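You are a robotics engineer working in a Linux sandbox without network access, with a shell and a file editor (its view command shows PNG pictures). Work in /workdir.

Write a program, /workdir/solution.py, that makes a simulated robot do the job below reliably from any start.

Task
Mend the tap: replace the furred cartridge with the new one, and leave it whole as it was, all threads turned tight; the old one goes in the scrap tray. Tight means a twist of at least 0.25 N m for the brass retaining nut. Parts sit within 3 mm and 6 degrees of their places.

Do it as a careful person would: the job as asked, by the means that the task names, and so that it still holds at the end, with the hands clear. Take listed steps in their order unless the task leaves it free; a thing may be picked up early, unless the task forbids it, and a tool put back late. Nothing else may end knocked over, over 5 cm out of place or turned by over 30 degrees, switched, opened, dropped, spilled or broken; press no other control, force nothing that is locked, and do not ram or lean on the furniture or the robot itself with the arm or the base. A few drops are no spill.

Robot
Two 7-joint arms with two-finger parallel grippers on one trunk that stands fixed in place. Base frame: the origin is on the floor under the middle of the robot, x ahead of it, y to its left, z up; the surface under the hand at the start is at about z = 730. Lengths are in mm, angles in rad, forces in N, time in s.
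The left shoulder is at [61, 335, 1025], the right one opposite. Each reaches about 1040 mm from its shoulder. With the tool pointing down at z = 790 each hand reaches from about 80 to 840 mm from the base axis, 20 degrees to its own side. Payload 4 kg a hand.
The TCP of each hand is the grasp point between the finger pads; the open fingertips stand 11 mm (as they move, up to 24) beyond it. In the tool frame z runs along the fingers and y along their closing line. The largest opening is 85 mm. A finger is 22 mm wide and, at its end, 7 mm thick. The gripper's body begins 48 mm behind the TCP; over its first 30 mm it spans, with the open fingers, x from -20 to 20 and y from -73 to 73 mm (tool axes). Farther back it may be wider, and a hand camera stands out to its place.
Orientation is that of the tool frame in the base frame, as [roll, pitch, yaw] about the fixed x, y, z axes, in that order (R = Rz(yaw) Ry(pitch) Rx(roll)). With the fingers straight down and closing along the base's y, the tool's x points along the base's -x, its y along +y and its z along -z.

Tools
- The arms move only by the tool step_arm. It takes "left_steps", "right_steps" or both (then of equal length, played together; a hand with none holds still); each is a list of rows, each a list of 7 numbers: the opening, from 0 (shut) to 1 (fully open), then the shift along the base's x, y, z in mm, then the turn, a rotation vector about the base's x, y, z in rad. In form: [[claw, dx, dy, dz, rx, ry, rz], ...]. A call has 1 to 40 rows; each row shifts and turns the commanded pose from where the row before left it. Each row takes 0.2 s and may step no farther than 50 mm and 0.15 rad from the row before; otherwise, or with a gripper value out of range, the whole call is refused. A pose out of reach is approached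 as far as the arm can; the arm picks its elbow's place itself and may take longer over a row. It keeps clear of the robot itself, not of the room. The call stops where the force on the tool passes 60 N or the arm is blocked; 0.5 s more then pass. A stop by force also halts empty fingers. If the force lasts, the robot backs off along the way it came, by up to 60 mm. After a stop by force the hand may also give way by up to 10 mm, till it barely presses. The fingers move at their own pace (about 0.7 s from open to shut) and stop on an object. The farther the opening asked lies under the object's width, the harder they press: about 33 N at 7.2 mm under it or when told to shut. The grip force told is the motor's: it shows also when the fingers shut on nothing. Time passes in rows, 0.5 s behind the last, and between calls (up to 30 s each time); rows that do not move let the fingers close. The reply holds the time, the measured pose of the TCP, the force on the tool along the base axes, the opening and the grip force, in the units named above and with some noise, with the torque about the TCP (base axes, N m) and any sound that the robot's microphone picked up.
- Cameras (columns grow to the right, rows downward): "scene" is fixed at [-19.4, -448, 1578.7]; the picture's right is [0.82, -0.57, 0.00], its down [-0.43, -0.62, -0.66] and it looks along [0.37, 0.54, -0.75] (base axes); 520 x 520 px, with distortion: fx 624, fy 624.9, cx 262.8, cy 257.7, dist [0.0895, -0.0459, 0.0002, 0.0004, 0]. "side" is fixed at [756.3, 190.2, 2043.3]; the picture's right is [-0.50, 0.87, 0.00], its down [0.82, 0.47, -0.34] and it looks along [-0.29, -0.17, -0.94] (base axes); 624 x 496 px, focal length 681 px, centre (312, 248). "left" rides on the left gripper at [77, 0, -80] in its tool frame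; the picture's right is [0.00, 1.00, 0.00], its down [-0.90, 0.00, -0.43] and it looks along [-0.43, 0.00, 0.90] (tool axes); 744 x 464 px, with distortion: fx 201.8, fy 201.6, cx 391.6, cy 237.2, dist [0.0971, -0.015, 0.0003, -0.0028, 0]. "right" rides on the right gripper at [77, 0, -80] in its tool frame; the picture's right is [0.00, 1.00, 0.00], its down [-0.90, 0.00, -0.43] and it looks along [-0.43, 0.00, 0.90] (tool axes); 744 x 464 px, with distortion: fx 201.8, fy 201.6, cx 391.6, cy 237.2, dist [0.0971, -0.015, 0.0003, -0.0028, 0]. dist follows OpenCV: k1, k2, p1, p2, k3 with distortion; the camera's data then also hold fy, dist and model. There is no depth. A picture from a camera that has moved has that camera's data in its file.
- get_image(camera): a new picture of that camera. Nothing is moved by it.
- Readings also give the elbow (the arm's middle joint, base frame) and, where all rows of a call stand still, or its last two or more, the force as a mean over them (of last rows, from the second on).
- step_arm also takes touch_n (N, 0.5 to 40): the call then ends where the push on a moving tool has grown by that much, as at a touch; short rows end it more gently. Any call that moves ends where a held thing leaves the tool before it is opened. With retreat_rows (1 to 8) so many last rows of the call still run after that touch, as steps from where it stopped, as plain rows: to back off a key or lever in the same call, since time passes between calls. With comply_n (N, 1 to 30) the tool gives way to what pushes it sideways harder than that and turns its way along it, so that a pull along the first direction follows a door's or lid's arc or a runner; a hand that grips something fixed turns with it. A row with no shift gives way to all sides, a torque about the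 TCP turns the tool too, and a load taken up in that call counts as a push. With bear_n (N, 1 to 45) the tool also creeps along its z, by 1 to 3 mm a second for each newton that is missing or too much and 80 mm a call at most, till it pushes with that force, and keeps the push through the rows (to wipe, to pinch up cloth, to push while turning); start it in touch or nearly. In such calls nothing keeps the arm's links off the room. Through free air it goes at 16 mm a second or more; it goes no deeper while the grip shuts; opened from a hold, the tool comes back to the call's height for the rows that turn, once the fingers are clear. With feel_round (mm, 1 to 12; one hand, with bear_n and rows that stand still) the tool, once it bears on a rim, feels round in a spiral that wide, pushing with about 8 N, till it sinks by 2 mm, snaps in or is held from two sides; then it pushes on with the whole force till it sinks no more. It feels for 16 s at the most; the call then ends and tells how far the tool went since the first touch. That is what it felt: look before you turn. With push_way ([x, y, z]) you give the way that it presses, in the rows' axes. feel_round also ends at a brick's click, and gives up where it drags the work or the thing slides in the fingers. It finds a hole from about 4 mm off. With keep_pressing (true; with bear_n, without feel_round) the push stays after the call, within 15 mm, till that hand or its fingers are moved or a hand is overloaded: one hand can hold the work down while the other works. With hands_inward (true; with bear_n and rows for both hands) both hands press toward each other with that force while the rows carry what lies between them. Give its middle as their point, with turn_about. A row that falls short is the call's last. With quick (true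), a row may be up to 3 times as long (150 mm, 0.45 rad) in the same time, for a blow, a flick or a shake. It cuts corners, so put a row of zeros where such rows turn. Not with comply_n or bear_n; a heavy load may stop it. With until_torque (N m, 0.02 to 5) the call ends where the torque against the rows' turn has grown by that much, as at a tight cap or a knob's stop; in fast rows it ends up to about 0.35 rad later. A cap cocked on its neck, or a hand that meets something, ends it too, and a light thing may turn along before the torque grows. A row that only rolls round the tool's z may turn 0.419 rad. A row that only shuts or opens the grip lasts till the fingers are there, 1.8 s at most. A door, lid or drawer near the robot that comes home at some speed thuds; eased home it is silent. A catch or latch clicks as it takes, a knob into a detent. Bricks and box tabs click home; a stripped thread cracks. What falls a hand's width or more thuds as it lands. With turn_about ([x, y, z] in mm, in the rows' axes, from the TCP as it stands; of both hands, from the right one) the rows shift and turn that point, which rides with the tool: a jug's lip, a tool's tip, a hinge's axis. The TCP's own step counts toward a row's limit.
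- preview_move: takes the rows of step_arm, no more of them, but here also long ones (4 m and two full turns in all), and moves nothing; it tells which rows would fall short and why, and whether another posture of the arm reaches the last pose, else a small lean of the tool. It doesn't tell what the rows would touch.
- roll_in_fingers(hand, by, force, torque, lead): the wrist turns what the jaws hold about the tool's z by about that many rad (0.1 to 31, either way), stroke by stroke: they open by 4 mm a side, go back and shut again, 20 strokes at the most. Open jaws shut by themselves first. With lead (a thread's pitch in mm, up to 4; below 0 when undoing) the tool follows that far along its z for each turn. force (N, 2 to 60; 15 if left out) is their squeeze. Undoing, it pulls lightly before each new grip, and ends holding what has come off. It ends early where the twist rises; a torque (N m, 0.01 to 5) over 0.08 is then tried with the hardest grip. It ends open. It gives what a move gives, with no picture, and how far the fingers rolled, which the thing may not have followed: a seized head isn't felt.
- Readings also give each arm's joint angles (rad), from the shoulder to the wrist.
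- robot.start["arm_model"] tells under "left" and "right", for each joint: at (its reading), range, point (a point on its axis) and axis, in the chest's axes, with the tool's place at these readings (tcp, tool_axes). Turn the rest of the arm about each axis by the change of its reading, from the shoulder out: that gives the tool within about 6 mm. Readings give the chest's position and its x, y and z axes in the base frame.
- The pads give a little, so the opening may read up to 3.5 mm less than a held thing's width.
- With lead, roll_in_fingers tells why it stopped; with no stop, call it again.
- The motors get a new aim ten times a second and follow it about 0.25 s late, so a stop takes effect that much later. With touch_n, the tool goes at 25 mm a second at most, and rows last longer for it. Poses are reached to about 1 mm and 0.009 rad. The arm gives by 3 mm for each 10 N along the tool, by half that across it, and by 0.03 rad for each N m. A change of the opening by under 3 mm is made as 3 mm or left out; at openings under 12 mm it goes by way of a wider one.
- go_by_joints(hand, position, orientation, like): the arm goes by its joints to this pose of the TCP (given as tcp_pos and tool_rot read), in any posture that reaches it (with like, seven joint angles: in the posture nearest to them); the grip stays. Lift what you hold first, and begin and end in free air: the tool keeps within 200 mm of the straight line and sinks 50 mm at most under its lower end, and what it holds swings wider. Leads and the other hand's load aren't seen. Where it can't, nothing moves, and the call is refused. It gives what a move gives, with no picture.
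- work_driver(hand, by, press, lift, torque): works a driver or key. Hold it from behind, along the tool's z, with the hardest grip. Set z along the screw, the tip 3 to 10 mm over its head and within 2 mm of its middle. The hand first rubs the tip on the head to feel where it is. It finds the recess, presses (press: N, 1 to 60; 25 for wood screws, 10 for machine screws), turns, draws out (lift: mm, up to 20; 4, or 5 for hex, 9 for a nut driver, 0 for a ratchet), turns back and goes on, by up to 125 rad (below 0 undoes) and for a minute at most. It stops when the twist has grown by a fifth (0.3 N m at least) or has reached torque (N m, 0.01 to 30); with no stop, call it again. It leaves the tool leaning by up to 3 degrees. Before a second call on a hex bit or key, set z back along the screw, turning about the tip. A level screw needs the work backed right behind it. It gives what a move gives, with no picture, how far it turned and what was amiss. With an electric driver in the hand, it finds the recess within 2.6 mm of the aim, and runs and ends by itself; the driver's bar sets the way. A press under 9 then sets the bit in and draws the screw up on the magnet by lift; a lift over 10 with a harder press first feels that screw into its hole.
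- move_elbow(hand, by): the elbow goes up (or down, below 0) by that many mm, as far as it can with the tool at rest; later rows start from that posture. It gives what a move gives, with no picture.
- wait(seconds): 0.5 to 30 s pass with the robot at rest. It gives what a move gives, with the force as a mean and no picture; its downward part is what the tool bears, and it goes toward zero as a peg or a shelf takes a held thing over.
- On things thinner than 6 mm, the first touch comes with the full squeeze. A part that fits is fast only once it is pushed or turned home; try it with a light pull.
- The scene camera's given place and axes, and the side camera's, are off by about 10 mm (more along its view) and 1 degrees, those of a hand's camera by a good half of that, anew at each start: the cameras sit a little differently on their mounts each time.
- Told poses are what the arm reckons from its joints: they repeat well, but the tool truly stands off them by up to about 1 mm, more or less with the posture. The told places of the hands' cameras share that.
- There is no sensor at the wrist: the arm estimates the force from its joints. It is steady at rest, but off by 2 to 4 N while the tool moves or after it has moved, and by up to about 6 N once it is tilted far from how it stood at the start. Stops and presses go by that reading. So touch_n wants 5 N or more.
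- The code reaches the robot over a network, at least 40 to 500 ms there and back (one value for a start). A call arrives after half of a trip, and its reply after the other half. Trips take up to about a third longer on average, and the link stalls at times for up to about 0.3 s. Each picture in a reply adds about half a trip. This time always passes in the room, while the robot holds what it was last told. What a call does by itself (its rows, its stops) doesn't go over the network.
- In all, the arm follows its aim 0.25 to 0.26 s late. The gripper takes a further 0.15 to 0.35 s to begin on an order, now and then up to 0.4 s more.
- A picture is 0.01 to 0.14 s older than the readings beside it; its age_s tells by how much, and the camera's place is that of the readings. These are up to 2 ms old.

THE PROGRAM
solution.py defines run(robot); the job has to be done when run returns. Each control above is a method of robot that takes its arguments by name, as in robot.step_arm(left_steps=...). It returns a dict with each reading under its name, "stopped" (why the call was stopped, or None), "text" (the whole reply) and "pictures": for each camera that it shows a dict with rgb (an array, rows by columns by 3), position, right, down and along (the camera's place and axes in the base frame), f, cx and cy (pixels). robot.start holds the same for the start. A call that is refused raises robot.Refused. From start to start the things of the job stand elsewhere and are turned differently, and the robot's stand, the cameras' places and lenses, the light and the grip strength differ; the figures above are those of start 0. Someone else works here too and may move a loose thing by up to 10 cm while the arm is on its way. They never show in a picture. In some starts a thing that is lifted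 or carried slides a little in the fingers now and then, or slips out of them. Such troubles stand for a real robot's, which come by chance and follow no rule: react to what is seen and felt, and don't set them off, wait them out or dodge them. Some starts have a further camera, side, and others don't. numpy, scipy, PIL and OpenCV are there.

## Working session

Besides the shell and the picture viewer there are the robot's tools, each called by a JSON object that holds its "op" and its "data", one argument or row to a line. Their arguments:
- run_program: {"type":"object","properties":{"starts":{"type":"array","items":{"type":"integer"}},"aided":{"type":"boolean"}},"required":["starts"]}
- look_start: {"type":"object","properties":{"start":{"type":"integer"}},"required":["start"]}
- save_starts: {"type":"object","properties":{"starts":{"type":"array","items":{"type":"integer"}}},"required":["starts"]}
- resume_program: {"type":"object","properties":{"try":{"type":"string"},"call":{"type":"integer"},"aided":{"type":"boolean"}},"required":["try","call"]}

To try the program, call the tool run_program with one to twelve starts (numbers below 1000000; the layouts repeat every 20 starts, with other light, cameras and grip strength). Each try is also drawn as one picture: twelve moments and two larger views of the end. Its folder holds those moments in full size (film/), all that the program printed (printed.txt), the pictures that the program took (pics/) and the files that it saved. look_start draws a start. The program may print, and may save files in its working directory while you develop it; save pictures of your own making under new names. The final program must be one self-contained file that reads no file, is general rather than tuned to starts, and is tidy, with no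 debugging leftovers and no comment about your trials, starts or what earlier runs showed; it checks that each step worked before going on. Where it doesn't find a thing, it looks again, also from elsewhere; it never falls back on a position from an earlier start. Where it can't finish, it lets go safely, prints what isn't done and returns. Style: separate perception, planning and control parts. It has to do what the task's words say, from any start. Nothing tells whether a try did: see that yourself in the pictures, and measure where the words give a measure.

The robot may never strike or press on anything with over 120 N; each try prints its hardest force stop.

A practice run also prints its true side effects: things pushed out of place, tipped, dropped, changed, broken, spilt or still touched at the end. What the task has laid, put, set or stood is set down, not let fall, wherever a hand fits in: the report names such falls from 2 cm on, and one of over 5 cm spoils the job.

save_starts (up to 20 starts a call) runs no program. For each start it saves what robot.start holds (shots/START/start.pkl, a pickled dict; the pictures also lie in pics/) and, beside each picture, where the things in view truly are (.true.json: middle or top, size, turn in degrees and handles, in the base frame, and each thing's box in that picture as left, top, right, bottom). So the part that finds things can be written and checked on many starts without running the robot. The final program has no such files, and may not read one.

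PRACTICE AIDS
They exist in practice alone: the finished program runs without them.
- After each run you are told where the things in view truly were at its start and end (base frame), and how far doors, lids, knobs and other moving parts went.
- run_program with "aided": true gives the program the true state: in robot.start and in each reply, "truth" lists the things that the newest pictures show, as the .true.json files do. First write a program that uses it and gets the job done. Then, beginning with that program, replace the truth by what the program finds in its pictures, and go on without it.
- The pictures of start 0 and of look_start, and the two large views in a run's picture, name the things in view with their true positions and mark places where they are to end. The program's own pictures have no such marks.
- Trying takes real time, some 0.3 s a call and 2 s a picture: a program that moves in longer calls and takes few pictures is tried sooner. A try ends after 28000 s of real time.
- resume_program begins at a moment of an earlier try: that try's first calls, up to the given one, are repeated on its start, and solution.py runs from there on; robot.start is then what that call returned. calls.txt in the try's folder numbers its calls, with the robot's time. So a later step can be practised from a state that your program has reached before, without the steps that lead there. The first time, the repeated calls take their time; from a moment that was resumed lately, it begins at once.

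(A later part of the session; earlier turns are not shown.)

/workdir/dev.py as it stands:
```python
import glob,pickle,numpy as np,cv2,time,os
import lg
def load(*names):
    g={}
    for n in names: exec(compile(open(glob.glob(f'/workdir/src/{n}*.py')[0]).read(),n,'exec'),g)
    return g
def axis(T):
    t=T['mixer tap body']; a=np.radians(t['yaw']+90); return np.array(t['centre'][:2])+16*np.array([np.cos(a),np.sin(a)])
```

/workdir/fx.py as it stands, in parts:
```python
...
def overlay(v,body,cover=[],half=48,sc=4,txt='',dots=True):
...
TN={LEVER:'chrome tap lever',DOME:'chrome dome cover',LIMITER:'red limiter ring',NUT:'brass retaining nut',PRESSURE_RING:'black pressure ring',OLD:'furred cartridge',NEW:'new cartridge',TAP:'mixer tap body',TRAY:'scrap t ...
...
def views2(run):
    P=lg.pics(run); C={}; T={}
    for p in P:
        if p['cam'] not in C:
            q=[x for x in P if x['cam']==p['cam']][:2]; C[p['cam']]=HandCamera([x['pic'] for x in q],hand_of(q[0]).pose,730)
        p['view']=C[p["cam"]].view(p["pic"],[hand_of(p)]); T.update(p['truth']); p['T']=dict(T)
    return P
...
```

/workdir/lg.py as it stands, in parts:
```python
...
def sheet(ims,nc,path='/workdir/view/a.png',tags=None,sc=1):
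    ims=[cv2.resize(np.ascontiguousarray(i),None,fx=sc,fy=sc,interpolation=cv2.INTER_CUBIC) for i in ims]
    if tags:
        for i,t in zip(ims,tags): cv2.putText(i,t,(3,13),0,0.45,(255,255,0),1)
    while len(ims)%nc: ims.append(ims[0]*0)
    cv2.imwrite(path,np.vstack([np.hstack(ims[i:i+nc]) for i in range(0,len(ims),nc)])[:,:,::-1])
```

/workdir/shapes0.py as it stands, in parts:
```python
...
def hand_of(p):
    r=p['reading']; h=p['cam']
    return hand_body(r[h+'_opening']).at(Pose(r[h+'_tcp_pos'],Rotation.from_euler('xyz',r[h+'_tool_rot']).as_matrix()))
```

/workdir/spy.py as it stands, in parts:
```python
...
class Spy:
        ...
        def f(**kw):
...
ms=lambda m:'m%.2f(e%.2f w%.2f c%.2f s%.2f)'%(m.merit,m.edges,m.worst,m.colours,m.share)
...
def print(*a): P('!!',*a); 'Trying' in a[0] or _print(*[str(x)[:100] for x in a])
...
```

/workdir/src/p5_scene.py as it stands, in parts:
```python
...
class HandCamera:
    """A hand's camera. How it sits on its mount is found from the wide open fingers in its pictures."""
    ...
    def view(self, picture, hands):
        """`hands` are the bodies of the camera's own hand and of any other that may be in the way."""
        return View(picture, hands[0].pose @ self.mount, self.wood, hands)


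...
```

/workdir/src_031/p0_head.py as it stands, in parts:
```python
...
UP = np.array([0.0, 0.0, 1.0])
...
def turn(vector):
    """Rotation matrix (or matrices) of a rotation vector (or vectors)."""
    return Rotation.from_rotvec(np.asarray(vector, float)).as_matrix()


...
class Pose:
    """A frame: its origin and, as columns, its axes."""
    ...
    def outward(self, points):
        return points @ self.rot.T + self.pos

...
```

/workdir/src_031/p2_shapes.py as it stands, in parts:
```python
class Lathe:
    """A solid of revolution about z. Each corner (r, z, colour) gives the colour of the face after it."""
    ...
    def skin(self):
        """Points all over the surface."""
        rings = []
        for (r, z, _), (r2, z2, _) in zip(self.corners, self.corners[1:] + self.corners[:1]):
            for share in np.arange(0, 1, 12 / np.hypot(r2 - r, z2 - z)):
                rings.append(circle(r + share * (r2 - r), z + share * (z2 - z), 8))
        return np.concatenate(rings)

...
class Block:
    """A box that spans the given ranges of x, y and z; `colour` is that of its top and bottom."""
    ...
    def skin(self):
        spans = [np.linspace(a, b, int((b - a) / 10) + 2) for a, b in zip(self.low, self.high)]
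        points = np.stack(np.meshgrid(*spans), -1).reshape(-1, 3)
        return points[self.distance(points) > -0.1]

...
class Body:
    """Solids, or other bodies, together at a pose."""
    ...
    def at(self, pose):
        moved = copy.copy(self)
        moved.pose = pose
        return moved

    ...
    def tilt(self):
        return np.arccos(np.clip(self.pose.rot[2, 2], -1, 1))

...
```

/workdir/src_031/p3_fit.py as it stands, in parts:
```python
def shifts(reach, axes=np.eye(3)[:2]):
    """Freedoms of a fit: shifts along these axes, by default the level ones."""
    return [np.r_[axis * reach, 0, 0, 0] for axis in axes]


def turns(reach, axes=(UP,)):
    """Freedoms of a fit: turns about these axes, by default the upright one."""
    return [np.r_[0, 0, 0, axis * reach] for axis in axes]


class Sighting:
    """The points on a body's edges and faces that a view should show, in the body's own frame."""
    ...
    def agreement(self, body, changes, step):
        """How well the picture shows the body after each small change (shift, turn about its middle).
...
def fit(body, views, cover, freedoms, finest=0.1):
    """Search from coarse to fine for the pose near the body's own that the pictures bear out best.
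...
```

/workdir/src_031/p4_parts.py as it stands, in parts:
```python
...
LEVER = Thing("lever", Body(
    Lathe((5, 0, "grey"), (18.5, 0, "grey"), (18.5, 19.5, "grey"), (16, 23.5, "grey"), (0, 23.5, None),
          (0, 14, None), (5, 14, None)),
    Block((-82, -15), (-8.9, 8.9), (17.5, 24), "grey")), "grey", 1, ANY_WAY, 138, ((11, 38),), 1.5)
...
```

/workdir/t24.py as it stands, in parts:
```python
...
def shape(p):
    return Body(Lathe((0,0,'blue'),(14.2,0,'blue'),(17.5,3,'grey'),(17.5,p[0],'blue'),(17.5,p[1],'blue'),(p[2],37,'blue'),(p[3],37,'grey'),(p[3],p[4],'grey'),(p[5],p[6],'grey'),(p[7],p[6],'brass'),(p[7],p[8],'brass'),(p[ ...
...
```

{"op": "resume_program", "data": {
  "try": "031_start128",
  "call": 48,
  "aided": true
}}

```text
start 128: the program ran to its end; ended at 3184 s after 581 calls; force stops 1, the hardest at 65 N; side effects: none; picture: runs/036_start128/film.png
truly, at the start (base frame, mm): new cartridge middle [576.0, 320.0, 769.0], turned -19.0 degrees; chrome dome cover middle [531.0, 80.0, 845.0], turned -90.0 degrees; chrome tap lever middle [500.0, 80.0, 881.0], turned -90.0 degrees; scrap tray top [465.0, -201.0, 734.0], turned -54.0 degrees; spares board middle [455.0, 322.0, 734.0], turned -63.0 degrees; mixer tap body middle [515.0, 80.0, 783.0], turned -90.0 degrees; scrap tray middle [465.0, -201.0, 744.0], turned -54.0 degrees
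truly, at the end (base frame, mm): new cartridge middle [576.0, 320.0, 769.0], turned -19.0 degrees; red limiter ring middle [531.0, 81.0, 855.0], turned -87.0 degrees; chrome dome cover middle [531.0, 80.0, 845.0], turned -90.0 degrees; chrome tap lever middle [429.0, -165.0, 765.0], turned 69.0 degrees; furred cartridge middle [531.0, 80.0, 841.0], turned -90.0 degrees; scrap tray top [465.0, -202.0, 734.0], turned -55.0 degrees; scrap tray middle [465.0, -202.0, 744.0], turned -55.0 degrees; mixer tap body middle [515.0, 80.0, 783.0], turned -90.0 degrees; spares board middle [455.0, 322.0, 734.0], turned -63.0 degrees; mixer tap leaflet middle [792.0, 38.0, 863.0], turned -99.0 degrees
Stopped the lever is not to be found
```

```bash
cd /workdir && grep -E '^(\* (plan|exam|held|grip)|!!)|drag |force' runs/036_start128/out.txt | cut -c1-165 | head -70
```

```text
* examine lever True m0.46(e0.51 w0.35 c0.81 s0.95) err [-0.3 -0.2 -0.8] tilt 16/16
* plan lever right [538.   7. 802.] [ 1.05  0.26 -0.15] -> [579. -51. 730.] 0 False drag  0.4s
* plan lever right [538.   7. 802.] [ 1.05  0.26 -0.15] -> [579. -52. 730.] 0 False drag  0.3s
  #29 t249 advance/drag r [537.9, 6.5, 852.6] F [0.4, 0.4, 0.3] Tz 0.03 op 0.0   
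  #30 t254 advance/drag r [538.0, 6.9, 798.9] F [0.6, 0.1, 2.6] Tz -0.09 op 0.0 d): the force on the tool changed by as mu  
  #31 t258 advance/drag r [579.6, -50.4, 766.4] F [0.2, 1.8, 0.3] Tz -0.15 op 0.0   
  #32 t259 advance/drag r [579.3, -50.8, 822.5] F [-1.0, 1.3, -2.9] Tz -0.23 op 0.0   
* examine lever False m0.17(e0.32 w0.13 c0.87 s0.96) 
* examine lever False m0.17(e0.30 w0.13 c0.55 s0.78) 
* examine lever False m0.11(e0.23 w0.26 c0.92 s0.30) 
* examine lever False m0.30(e0.30 w0.25 c0.55 s0.93) 
* examine lever False m0.11(e0.24 w0.25 c0.90 s0.28) 
* examine lever False m0.26(e0.37 w0.20 c0.53 s0.93) 
* examine lever True m0.44(e0.44 w0.38 c0.39 s1.00) err [ 0.9  2.1 -1.6] tilt 53/51
* plan lever right [551. -12. 793.] [ 0.  0. -0.] -> [580. -19. 767.] 90 False drag  0.3s
* plan lever right [551. -12. 793.] [ 0.  0. -0.] -> [579. -19. 767.] 90 False drag  0.3s
  #87 t609 advance/drag r [550.4, -11.7, 842.4] F [-1.9, 1.3, 1.4] Tz -0.03 op 0.0   
  #88 t613 advance/drag r [551.4, -11.6, 795.3] F [-0.1, 1.7, 3.2] Tz -0.13 op 0.0 d): the force on the tool changed by as mu  
  #89 t615 advance/drag r [579.8, -27.3, 794.8] F [-0.5, 0.2, 9.7] Tz -0.01 op 0.0   
  #90 t616 advance/drag r [577.5, -26.8, 843.1] F [-0.4, 1.0, -0.2] Tz -0.17 op 0.0   
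* examine lever True m0.37(e0.42 w0.28 c0.45 s1.00) err [-1.   2.7  2.4] tilt 90/90
* plan lever left [543. -32. 764.] [ 0.09 -0.   -0.  ] -> [ 450.    0. 1030.] 90 True  handover 0.3s
* plan lever left [543. -31. 764.] [ 0.15 -0.   -0.  ] -> [ 450.    0. 1030.] 90 True  handover 0.2s
* gripped lever True m0.36(e0.36 w0.28 c0.70 s0.76) err [-6.9 -0.2  3.4] tilt 90/90 moved [-7.1 -0.8  0. ]
!! Trying again: the lever is not between the fingers as it should be
* examine lever True m0.37(e0.42 w0.29 c0.44 s1.00) err [ 0.2 -2.2  3.4] tilt 90/90
* plan lever left [543. -30. 764.] [ 0.26 -0.   -0.  ] -> [ 450.    0. 1030.] 90 True  handover 0.2s
* plan lever left [542. -25. 787.] [ 0.  0. -0.] -> [565. -28. 748.] 90 False drag  0.3s
* plan lever left [543. -31. 764.] [ 0.14 -0.   -0.  ] -> [ 450.    0. 1030.] 90 True  handover 0.2s
* plan lever left [543. -31. 764.] [ 0.15 -0.   -0.  ] -> [ 450.    0. 1030.] 90 True  handover 0.2s
* gripped lever True m0.28(e0.44 w0.24 c0.69 s0.54) err [-6.  -3.5  3.4] tilt 90/90 moved [-5.9 -2.8  0. ]
!! Trying again: the lever is not between the fingers as it should be
* examine lever False m0.20(e0.34 w0.16 c0.74 s0.80) 
* examine lever False m0.13(e0.19 w0.12 c0.70 s0.52) 
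* examine lever False m0.20(e0.23 w0.16 c0.91 s0.98) 
* examine lever True m0.43(e0.43 w0.38 c0.45 s1.00) err [-0.9  1.8  3.4] tilt 90/90
* plan lever left [542. -29. 764.] [ 0.15 -0.   -0.  ] -> [ 450.    0. 1030.] 90 True  handover 0.2s
* plan lever left [543. -31. 764.] [ 0.23 -0.   -0.  ] -> [ 450.    0. 1030.] 90 True  handover 0.1s
* gripped lever True m0.24(e0.44 w0.22 c0.68 s0.52) err [-5.3 -3.6  3.4] tilt 90/90 moved [-5.7 -3.2  0. ]
!! Trying again: the lever is not between the fingers as it should be
* examine lever False m0.32(e0.42 w0.25 c0.45 s1.00) 
* examine lever False m0.03(e0.14 w0.03 c0.88 s0.50) 
* examine lever True m0.41(e0.50 w0.31 c0.46 s1.00) err [-1.3  3.2  3.4] tilt 90/90
* plan lever left [530. -32. 758.] [ 0.22  0.19 -0.85] -> [ 450.    0. 1030.] 90 True  handover 0.3s
* plan lever left [540. -31. 764.] [ 0.18 -0.   -0.  ] -> [ 450.    0. 1030.] 90 True  handover 0.1s
* plan lever left [542. -28. 787.] [ 0.  0. -0.] -> [565. -31. 748.] 90 False drag  0.3s
* plan lever left [542. -30. 764.] [ 0.21 -0.   -0.  ] -> [ 450.    0. 1030.] 90 True  handover 0.2s
!! Trying again: the lever does not stay put
* examine lever False m0.40(e0.40 w0.35 c0.42 s1.00) 
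* examine lever False m0.22(e0.25 w0.17 c0.73 s0.60) 
* examine lever True m0.29(e0.46 w0.22 c0.55 s1.00) err [-0.4  1.8 -3. ] tilt 0/90
* plan lever right [542. -28. 774.] [ 0.  0. -0.] -> [568. -43. 730.] 0 False drag  0.3s
* plan lever right [537. -30. 774.] [ 0.  0. -0.] -> [563. -45. 730.] 0 False drag  0.2s
  #242 t1330 advance/drag r [537.9, -30.4, 824.5] F [-0.1, 0.3, 2.4] Tz -0.01 op 0.0   
  #243 t1333 advance/drag r [538.1, -30.1, 791.5] F [0.5, 1.8, 0.7] Tz -0.13 op 0.0 d): the force on the tool changed by as mu  
  #244 t1335 advance/drag r [564.7, -44.0, 794.1] F [-0.9, 0.8, 8.5] Tz -0.1 op 0.0   
  #245 t1336 advance/drag r [562.9, -45.6, 843.3] F [-0.6, 2.6, -0.7] Tz -0.08 op 0.0   
* examine lever True m0.79(e0.79 w0.63 c0.69 s1.00) err [-0.6  0.5  1. ] tilt 180/178
* plan lever right [548. -63. 757.] [ 0.42 -0.   -0.  ] -> [ 450.    0. 1030.] 90 True  handover 0.1s
* plan lever right [548. -63. 757.] [ 0.43 -0.   -0.  ] -> [ 450.    0. 1030.] 90 True  handover 0.1s
* gripped lever True m0.66(e0.68 w0.51 c0.63 s1.00) err [-0.3  0.   1. ] tilt 180/178 moved [0.3 0.  0. ]
!! Trying again: the right hand did not arrive (stopped in row 5 (right hand): the held thing left the tool; the commanded pose is now the measured one)
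* examine lever True m0.37(e0.37 w0.30 c0.71 s1.00) err [-1.7 -0.3  1. ] tilt 180/178
* plan lever right [619. -15. 774.] [-1.57  0.   -0.  ] -> [593. -30. 754.] 180 False drag  0.3s
* plan lever right [621. -13. 774.] [-1.57  0.   -0.  ] -> [595. -28. 754.] 180 False drag  0.2s
  #282 t1494 advance/drag r [619.8, -13.5, 823.9] F [-1.4, 0.2, 0.9] Tz -0.08 op 0.0   
  #283 t1498 advance/drag r [620.3, -13.2, 777.5] F [-1.4, 2.4, 2.4] Tz -0.17 op 0.0 d): the force on the tool changed by as mu  
  #284 t1499 advance/drag r [596.6, -27.6, 777.7] F [1.9, 1.6, 7.7] Tz -0.09 op 0.0   
  #285 t1501 advance/drag r [594.7, -28.6, 825.3] F [1.0, -0.3, -1.4] Tz -0.08 op 0.0   
* examine lever True m0.78(e0.78 w0.73 c0.84 s1.00) err [-0.4  0.3  5.6] tilt 170/178
```

View /workdir/runs/036_start128/film.png

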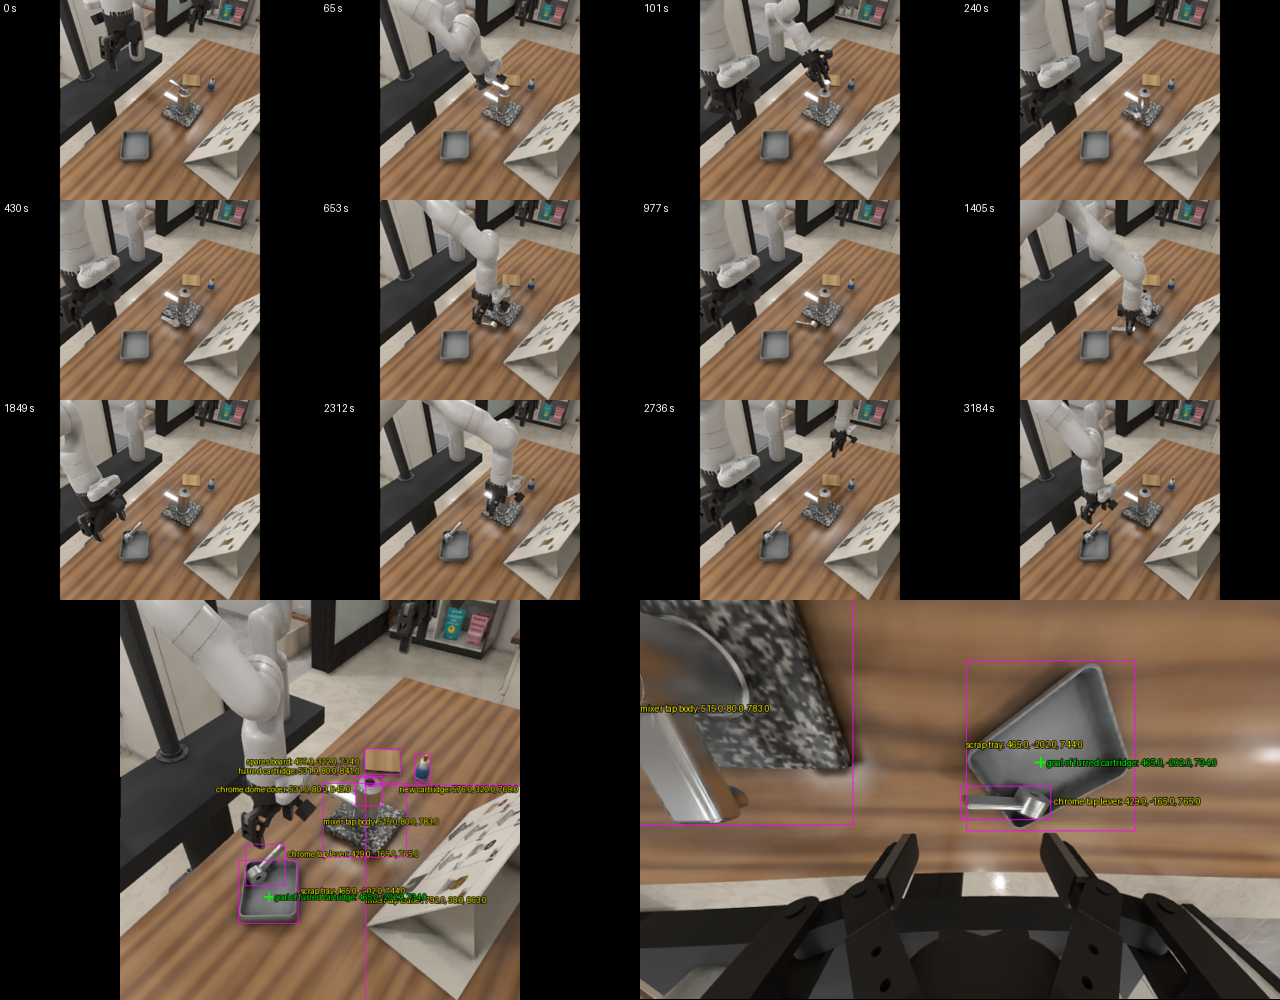

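```bash
cd /workdir && awk '/#25[0-9] |#26[0-9] /' runs/036_start128/out.txt | cut -c1-150 | tail -12; echo ...; grep -n '#285 ' runs/036_start128/out.txt | cut -d: -f1 | xargs -I{} tail -n +{} runs/036_start128/out.txt | grep -vE 'look_at|search|send_home' | head -64 | cut -c1-165
```

```text
  #258 t1401 advance/take r [547.9, -62.4, 756.8] F [0.8, 0.2, 1.2] Tz 0.01 op 58.4   
  #259 t1403 advance/take r [548.0, -62.6, 757.2] F [0.9, 0.3, 1.2] Tz 0.0 op 38.0   
  #260 pic72 advance/take/look/picture
  #261 t1404 advance/take r [548.4, -62.3, 772.7] F [1.5, 1.0, -2.6] Tz -0.04 op 38.0   
  #262 t1406 advance/hand_over r [547.9, -62.9, 956.7] F [0.5, 1.6, 0.7] Tz -0.01 op 22.8 ): the held thing left the tool; the comma thud 
  #263 t1407 let_go r [547.8, -62.9, 956.8] F [0.3, 1.7, 0.9] Tz -0.02 op 0.0   
  #264 t1408 let_go r [547.8, -62.9, 956.8] F [0.2, 1.7, 0.9] Tz -0.02 op 14.9   
  #265 t1410 let_go r [547.5, -63.2, 1011.4] F [0.5, 2.0, -0.7] Tz -0.09 op 14.9   
  #266 t1414 let_go/send_home/travel r [480.2, -335.2, 1080.0] F [1.1, 2.2, 0.6] Tz -0.09 op 14.9   
  #267 t1414 let_go/send_home r [480.4, -335.1, 1079.8] F [1.0, 2.2, 0.7] Tz -0.09 op 14.9   
  #268 t1419 advance/find/look_at/travel r [547.4, -62.3, 980.2] F [-0.3, -0.1, 1.8] Tz -0.08 op 85.1   
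  #269 pic73 advance/find/look_at/look/picture
...
  #285 t1501 advance/drag r [594.7, -28.6, 825.3] F [1.0, -0.3, -1.4] Tz -0.08 op 0.0   
* examine lever True m0.78(e0.78 w0.73 c0.84 s1.00) err [-0.4  0.3  5.6] tilt 170/178
* plan lever left [596. -33. 766.] [-2.38  0.27 -0.15] -> [ 450.    0. 1030.] 90 True  handover 0.1s
  #295 t1573 advance/approach/travel l [594.1, -31.7, 821.4] F [2.1, 0.0, 2.4] Tz 0.06 op 58.1   
  #296 pic80 advance/approach/look/picture
* follow lever True m0.43(e0.43 w0.33 c0.79 s1.00) err [3.5 2.5 5.6] tilt 170/178 0s
* plan lever left [599. -30. 766.] [-2.39  0.27 -0.16] -> [ 450.    0. 1030.] 90 True  handover 0.1s
  #298 t1574 advance/take l [597.9, -29.8, 815.8] F [-0.8, -0.5, 2.0] Tz -0.01 op 58.1   
  #299 t1577 advance/take l [598.8, -29.3, 772.8] F [-0.2, -0.8, 1.5] Tz 0.07 op 58.1   
  #300 t1579 advance/take l [599.9, -29.9, 766.4] F [-0.4, -0.7, 3.7] Tz -0.01 op 58.1   
  #301 t1580 advance/take l [598.9, -30.5, 766.3] F [0.7, -1.0, 2.0] Tz 0.04 op 58.1   
  #302 t1582 advance/take l [598.8, -30.3, 766.1] F [0.6, -1.0, 2.0] Tz 0.03 op 38.3   
  #303 pic81 advance/take/look/picture
* gripped lever True m0.30(e0.30 w0.35 c0.61 s1.00) err [5.6 4.4 5.6] tilt 170/178 moved [2.1 1.9 0. ]
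  #304 t1584 advance/take l [598.9, -30.0, 781.3] F [-0.4, -0.9, 0.1] Tz -0.09 op 38.3   
  #305 t1592 advance/hand_over l [459.6, 0.7, 1030.5] F [1.5, 2.7, 0.5] Tz 0.1 op 38.3   
  #306 pic82 advance/hand_over/look/picture
* held lever m0.21(e0.21 w0.17 c0.85 s1.00) -> m0.21(e0.21 w0.17 c0.85 s1.00) moved [ 0.   0.  -0.1] 0.0deg err [-6.4  6.3 -0.1] tilt 90/95
!! Trying again: the lever is not in the fingers as it was
  #307 t1593 let_go l [459.7, 0.5, 1030.3] F [1.5, 2.6, 0.5] Tz 0.09 op 38.3   
  #308 t1597 let_go l [499.1, -52.6, 886.1] F [1.4, -0.5, 3.2] Tz 0.13 op 38.3 ): the force on the tool passed its limit   
  #309 t1599 let_go l [499.1, -52.7, 883.3] F [2.9, -1.3, 3.0] Tz -0.22 op 38.3 : the force on the tool changed by as much  
  #310 t1600 let_go l [499.5, -52.5, 884.8] F [2.3, 0.3, 6.9] Tz -0.01 op 53.5  thud 
  #311 t1602 let_go l [498.8, -51.6, 938.1] F [0.6, 2.4, 1.7] Tz 0.27 op 53.5   
* examine lever False m0.17(e0.17 w0.26 c0.80 s0.63) 
* examine lever False m0.12(e0.23 w0.13 c0.93 s0.43) 
* examine lever False m0.08(e0.17 w0.13 c0.81 s0.29) 
* examine lever False m0.27(e0.32 w0.33 c0.92 s0.51) 
* examine lever False m0.06(e0.32 w0.22 c0.84 s0.13) 
* examine lever False m0.04(e0.12 w0.06 c0.77 s0.29) 
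* examine lever False m0.08(e0.08 w0.07 c0.38 s1.00) 
* examine lever False m0.04(e0.34 w0.26 c0.63 s0.07) 
* examine lever False m0.05(e0.05 w0.05 c0.42 s1.00) 
* examine lever False m0.25(e0.25 w0.20 c0.88 s0.64) 
* examine lever False m0.13(e0.14 w0.13 c0.87 s0.56) 
* examine lever False m-0.07(e0.11 w-0.05 c0.46 s1.00) 
* examine lever False m0.04(e0.06 w0.06 c0.28 s1.00) 
* examine lever False m0.11(e0.11 w0.12 c0.87 s0.82) 
* examine lever False m0.11(e0.11 w0.12 c0.87 s0.82) 
* examine lever False m0.11(e0.11 w0.12 c0.87 s0.82) 
* examine lever False m0.16(e0.42 w0.29 c0.88 s0.26) 
* examine lever False m0.05(e0.07 w0.04 c0.37 s1.00) 
* examine lever False m0.27(e0.29 w0.20 c0.76 s0.93) 
* examine lever True m0.38(e0.43 w0.42 c0.73 s0.53) err [126.1 182.7 -25.9] tilt 99/90
!! Trying again: there is no way to move the lever
  #436 t2342 let_go l [555.3, 46.2, 927.8] F [-0.8, 2.0, 1.8] Tz -0.01 op 85.1   
  #437 t2344 let_go l [555.3, 47.1, 982.2] F [-1.9, 1.8, 1.4] Tz -0.02 op 85.1   
* examine lever False m0.16(e0.16 w0.15 c0.94 s0.98) 
* examine lever False m0.29(e0.34 w0.34 c0.92 s0.51) 
* examine lever False m0.15(e0.29 w0.28 c0.90 s0.32) 
* examine lever False m0.15(e0.25 w0.12 c0.87 s0.63) 
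* examine lever False m0.18(e0.24 w0.14 c0.82 s1.00) 
* examine lever False m0.20(e0.26 w0.24 c0.92 s0.45) 
* examine lever False m0.12(e0.14 w0.10 c0.86 s0.55) 
* examine lever False m0.08(e0.10 w0.10 c0.32 s1.00) 
* examine lever False m0.26(e0.29 w0.31 c0.94 s0.55) 
* examine lever False m0.05(e0.05 w0.06 c0.39 s1.00) 
* examine lever False m0.13(e0.16 w0.13 c0.94 s0.50) 
* examine lever False m0.05(e0.06 w0.08 c0.35 s1.00) 
* examine lever False m0.18(e0.18 w0.17 c0.90 s0.88) 
* examine lever False m0.04(e0.06 w0.03 c0.37 s1.00) 
* examine lever False m-0.07(e-0.01 w-0.12 c0.19 s0.92) 
* examine lever False m0.09(e0.21 w0.07 c0.77 s0.95) 
* examine lever False m0.16(e0.24 w0.28 c0.93 s0.41) 
```

```bash
cd /workdir && cat shapes0.py | tail -22; cat > t36.py <<'E'
from fx import *
P=views2('036_start128')
for i in (22,23,24,25,26,27,28,29,30,31,72,78,79,80,81,82):
    p=P[i]; print(i,p['tag'][-30:],p['truth'].get(TN[LEVER]))
pickle.dump([{k:p[k] for k in ('tag','cam','pic','reading','truth','T')} for p in P[:84]],open('/tmp/p036.pkl','wb'))
E
OMP_NUM_THREADS=1 python t36.py | cut -c1-330
```

```text
def mk(n,p):
    if n=='lever': return Body(Lathe((5,0,None),(p[0],0,None),(p[0],p[1],'grey'),(p[2],p[3],'grey'),(0,p[3],None),(0,14,None),(5,14,None)),Block((-p[4],-15),(-p[5],p[5]),(p[6],p[7]),'grey'))
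    if n=='dome': return Body(Lathe((p[6],0,None),(p[0],0,None),(p[0],p[1],'grey'),(p[2],p[3],'grey'),(p[4],p[5],None),(p[4],p[5]-2,None),(p[2]-1.5,p[3]-2,None),(p[6],p[1]-1,None)))
    if n in('red','black'): return Body(Lathe((p[0],0,n),(p[1],0,n),(p[1],p[2],n),(p[0],p[2],n)))
    if n=='nut': return Body(Lathe((22.5,0,'brass'),(p[0],0,'brass'),(p[0],p[1],'brass'),(p[2],p[1],None),(p[2],p[3],'brass'),(22.5,p[3],'brass')))
    if n=='cart': return Body(Lathe((0,0,'blue'),(p[0],0,'blue'),(p[0],p[1],'blue'),(p[2],p[1],'grey'),(p[2],p[3],'grey'),(p[4],p[3],'brass'),(p[4],p[5],'brass'),(0,p[5],None)))
    if n=='old': return Body(Lathe(*[(r,z,'olive') for r,z in((0,0),(p[0],0),(p[0],p[1]),(p[2],p[1]),(p[2],p[3]),(p[4],p[3]),(p[4],p[5]),(0,p[5]))]))
    if n=='tap': return Body(Block((-p[0],p[0]),(-p[0],p[0]),(0,p[1]),'speckled'),Lathe((0,20,None),(p[2],20,None),(p[2],p[3],'grey'),(p[4],p[3],None),(p[4],p[5],'brass'),(p[6],p[5],None),(p[6],72,None),(0,72,None)),Block((-p[7],-25),(-p[8],p[8]),(68,p[9]),'grey'))
    if n=='tray': return Body(Block((-p[0]+p[3],p[0]-p[3]),(-p[1]+p[3],p[1]-p[3]),(0,4),'grey'),*[Block((s*(p[0]-p[3]),s*p[0]),(-p[1],p[1]),(0,p[2])) for s in(-1,1)],*[Block((-p[0],p[0]),(s*(p[1]-p[3]),s*p[1]),(0,p[2])) for s in(-1,1)])
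    if n=='board': return Body(Block((-p[0],p[0]),(-p[0],p[0]),(0,p[1]),'board'))
DIM={'lever':('chrome tap lever',[18.5,19.5,16,23.5,82,8.7,17.5,24]),'dome':('chrome dome cover',[29,32,24.5,39,13,45,27]),'red':('red limiter ring',[11.5,16,9]),'black':('black pressure ring',[11.75,17.3,7.5]),'nut':('brass retaining nut',[25,24.5,11.75,21]),'cart':('new cartridge',[17.5,36.5,11,59.5,4.5,79]),'old':('furred cartridge',[17.5,36.5,11,59.5,4.5,79]),
 'tap':('mixer tap body',[74.5,20,29,92,22,105,18.5,107,13,82]),'tray':('scrap tray',[65,55,28,3]),'board':('spares board',[50,8])}
SH={n:mk(k,p) for k,(n,p) in DIM.items()}
def tpose(t):
    n=t['name']; c=np.array(t['centre']); a=np.radians(t['yaw']+90)
    if t['tilt']>3: return None
    off={'chrome tap lever':31.3,'mixer tap body':16}.get(n,0)
    if n in('scrap tray','spares board'): a-=np.pi/2
    return Pose(np.r_[c[:2]+off*level(a)[:2],t['foot_top_z'][0]],turn(UP*a))
def hand_of(p):
    r=p['reading']; h=p['cam']
    return hand_body(r[h+'_opening']).at(Pose(r[h+'_tcp_pos'],Rotation.from_euler('xyz',r[h+'_tool_rot']).as_matrix()))
22 ance/find/look_at/look/picture {'name': 'chrome tap lever', 'centre': [520.0, -10.0, 746.0], 'size': [38.0, 101.0, 26.0], 'yaw': -81.0, 'tilt': 51, 'foot_top_z': [712.0, 779.0]}
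23 ance/find/look_at/look/picture {'name': 'chrome tap lever', 'centre': [520.0, -10.0, 746.0], 'size': [38.0, 101.0, 26.0], 'yaw': -81.0, 'tilt': 51, 'foot_top_z': [712.0, 779.0]}
24 ance/find/look_at/look/picture {'name': 'chrome tap lever', 'centre': [520.0, -10.0, 746.0], 'size': [38.0, 101.0, 26.0], 'yaw': -81.0, 'tilt': 51, 'foot_top_z': [712.0, 779.0]}
25 advance/approach/look/picture {'name': 'chrome tap lever', 'centre': [520.0, -10.0, 746.0], 'size': [38.0, 101.0, 26.0], 'yaw': -81.0, 'tilt': 51, 'foot_top_z': [712.0, 779.0]}
26 ance/find/look_at/look/picture {'name': 'chrome tap lever', 'centre': [513.0, -39.0, 746.0], 'size': [38.0, 101.0, 26.0], 'yaw': 7.0, 'tilt': 90, 'foot_top_z': [721.0, 770.0]}
27 ance/find/look_at/look/picture {'name': 'chrome tap lever', 'centre': [513.0, -39.0, 746.0], 'size': [38.0, 101.0, 26.0], 'yaw': 7.0, 'tilt': 90, 'foot_top_z': [721.0, 770.0]}
28 ance/find/look_at/look/picture {'name': 'chrome tap lever', 'centre': [513.0, -39.0, 746.0], 'size': [38.0, 101.0, 26.0], 'yaw': 7.0, 'tilt': 90, 'foot_top_z': [721.0, 770.0]}
29 advance/approach/look/picture {'name': 'chrome tap lever', 'centre': [513.0, -39.0, 746.0], 'size': [38.0, 101.0, 26.0], 'yaw': 7.0, 'tilt': 90, 'foot_top_z': [721.0, 770.0]}
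30 advance/take/look/picture {'name': 'chrome tap lever', 'centre': [512.0, -37.0, 745.0], 'size': [38.0, 101.0, 26.0], 'yaw': 7.0, 'tilt': 90, 'foot_top_z': [721.0, 770.0]}
31 ance/find/look_at/look/picture {'name': 'chrome tap lever', 'centre': [512.0, -37.0, 745.0], 'size': [38.0, 101.0, 26.0], 'yaw': 9.0, 'tilt': 90, 'foot_top_z': [721.0, 770.0]}
72 advance/take/look/picture {'name': 'chrome tap lever', 'centre': [520.0, -76.0, 741.0], 'size': [38.0, 101.0, 26.0], 'yaw': 115.0, 'tilt': 178, 'foot_top_z': [727.0, 756.0]}
78 ance/find/look_at/look/picture {'name': 'chrome tap lever', 'centre': [620.0, -7.0, 741.0], 'size': [38.0, 101.0, 26.0], 'yaw': -45.0, 'tilt': 178, 'foot_top_z': [727.0, 756.0]}
79 ance/find/look_at/look/picture {'name': 'chrome tap lever', 'centre': [620.0, -7.0, 741.0], 'size': [38.0, 101.0, 26.0], 'yaw': -45.0, 'tilt': 178, 'foot_top_z': [727.0, 756.0]}
80 advance/approach/look/picture {'name': 'chrome tap lever', 'centre': [620.0, -7.0, 741.0], 'size': [38.0, 101.0, 26.0], 'yaw': -45.0, 'tilt': 178, 'foot_top_z': [727.0, 756.0]}
81 advance/take/look/picture {'name': 'chrome tap lever', 'centre': [620.0, -7.0, 741.0], 'size': [38.0, 101.0, 26.0], 'yaw': -46.0, 'tilt': 178, 'foot_top_z': [727.0, 756.0]}
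82 advance/hand_over/look/picture {'name': 'chrome tap lever', 'centre': [425.0, -19.0, 1030.0], 'size': [38.0, 101.0, 26.0], 'yaw': 83.0, 'tilt': 95, 'foot_top_z': [1010.0, 1050.0]}
```

```bash
cd /workdir && cat > t37.py <<'E'
from fx import *
P=pickle.load(open('/tmp/p036.pkl','rb')); C={}
for p in P:
    if p['cam'] not in C:
        q=[x for x in P if x['cam']==p['cam']][:2]; C[p['cam']]=HandCamera([x['pic'] for x in q],hand_of(q[0]).pose,730)
    p['view']=C[p["cam"]].view(p["pic"],[hand_of(p)])
if __name__=='__main__':
  ims=[]
  for i in (23,24,27,28,29,30,78,79,80):
    p=P[i]; b=LEVER.shape.at(Pose(np.array(p['T'][TN[LEVER]]['centre'])+[18,0,-14]))
    ims.append(overlay(p['view'],b,half=75,sc=2.5 and 3,txt=str(i),dots=False))
  lg.sheet(ims,3,sc=.8)
E
OMP_NUM_THREADS=1 python t37.py
```

```text
(no output)
```

View /workdir/view/a.png

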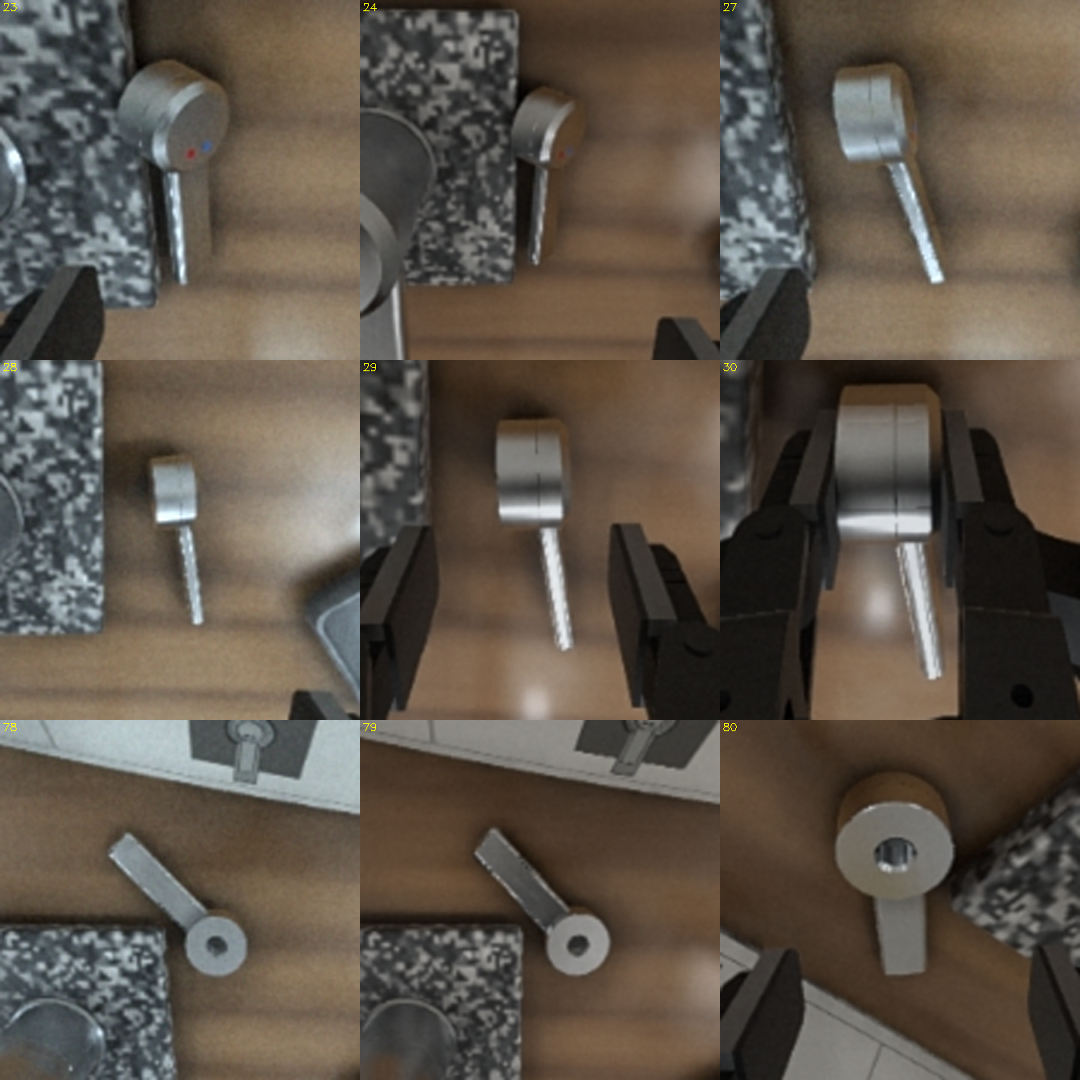

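```bash
cd /workdir && cat > t38.py <<'E'
from t37 import *
from scipy.optimize import minimize
def lever(q):
    z0,slope,th,hw,L,r,h,r2,h2=q
    return Body(Lathe((5,0,"grey"),(r,0,"grey"),(r,h,"grey"),(r2,h2,"grey"),(0,h2,None),(0,14,None),(5,14,None)),
      Body(Block((-L,-15),(-hw,hw),(-th/2,th/2),"grey")).at(Pose([0,0,z0],turn([0,slope,0]))))
q=np.array([15,.1,5,8.9,82,18.5,19.5,16,23.5])
def rot(yaw,t,sp): return turn(UP*yaw)@turn([t,0,0])@turn(UP*sp)
G={'side':([26,27,28,29],rot(.12,np.pi/2,.1),(513,-39,746)),'lean':([22,23,24,25],rot(.15,.9,0),(520,-10,746)),'down':([78,79,80],rot(-2.36,np.pi,0),(620,-7,741)),
   'slab':([5,6],None,None)}
B={}
for k in('side','lean','down'):
    idx,R,c=G[k]; V=[P[i]['view'] for i in idx]
    b=lever(q).at(Pose(np.array(c)-R@[-31.5,0,13],R))
    for _ in range(2): m=fit(b,V,[],shifts(4,np.eye(3))+turns(.12,np.eye(3)),.2); b=m.body
    B[k]=(b.pose,V); print(k,ms(m),np.round(b.pose.outward(np.array([-31.5,0,13]))-c,1),np.degrees(b.tilt()))
def score(q,x,k):
    pose,V=B[k]; b=lever(q).at(Pose(pose.pos+x[:3],turn(x[3:]/50)@pose.rot))
    s=sum(Sighting(b,v,[]).agreement(b,np.zeros((1,6)),1e-3) for v in V); return s[0,0,0]/(s[0,1,0]+10)
X={k:np.zeros(6) for k in B}; sc=np.array([1,.02,1,1,1,1,1,1,1])
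def cd(f,x,steps):
    best=f(x)
    for st in steps:
        for i in range(len(x)):
            for d in(st,-st):
                while True:
                    y=x.copy(); y[i]+=d; v=f(y)
                    if v>best+1e-4: x,best=y,v
                    else: break
    return x,best
for it in range(4):
    d,v=cd(lambda d:sum(score(q+d*sc,X[k],k) for k in B)/3,np.zeros(9),(1,.4) if it<2 else(.5,.2)); q=q+d*sc
    for k in B: X[k],_=cd(lambda x:score(q,x,k),X[k],(.6,.2))
    print(np.round(q,2),round(v,3))
ims=[]
for k in B:
    pose,V=B[k]; x=X[k]; b=lever(q).at(Pose(pose.pos+x[:3],turn(x[3:]/50)@pose.rot)); print(k,np.round(b.pose.outward(np.array([-31.5,0,13]))-G[k][2],1),np.round(b.pose.rot[2],3),b.skin()[:,2].min())
    ims+=[overlay(v,b,half=75,sc=3) for v in V[-3:]]
lg.sheet(ims,3,sc=.8)
E
OMP_NUM_THREADS=1 timeout 570 python t38.py
```

```text
side m0.54(e0.55 w0.42 c0.58 s1.00) [0.3 0.9 1. ] 89.16189576278397
lean m0.29(e0.32 w0.22 c0.73 s1.00) [-1.7  4.  -4.4] 40.33948522937242
down m0.71(e0.71 w0.66 c0.74 s1.00) [-0.5 -1.1  3.5] 176.80600666776525
[15.   0.1  6.4  9.5 81.4 18.9 19.5 18.6 20.5] 0.567
[15.   0.1  6.4  9.5 81.4 18.9 19.5 18.6 20.1] 0.574
[14.8  0.1  6.4  9.5 81.4 18.9 19.5 18.6 20.3] 0.578
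[14.8  0.1  6.4  9.5 81.4 18.9 19.5 18.6 20.3] 0.578
side [-0.3  0.9  0.5] [0.129 0.992 0.002] 730.7201797988366
lean [-1.9  4.  -4.8] [-0.024  0.644  0.765] 718.4791795599602
down [-0.1 -0.7  2.9] [-0.045  0.018 -0.999] 732.8305263536378
```

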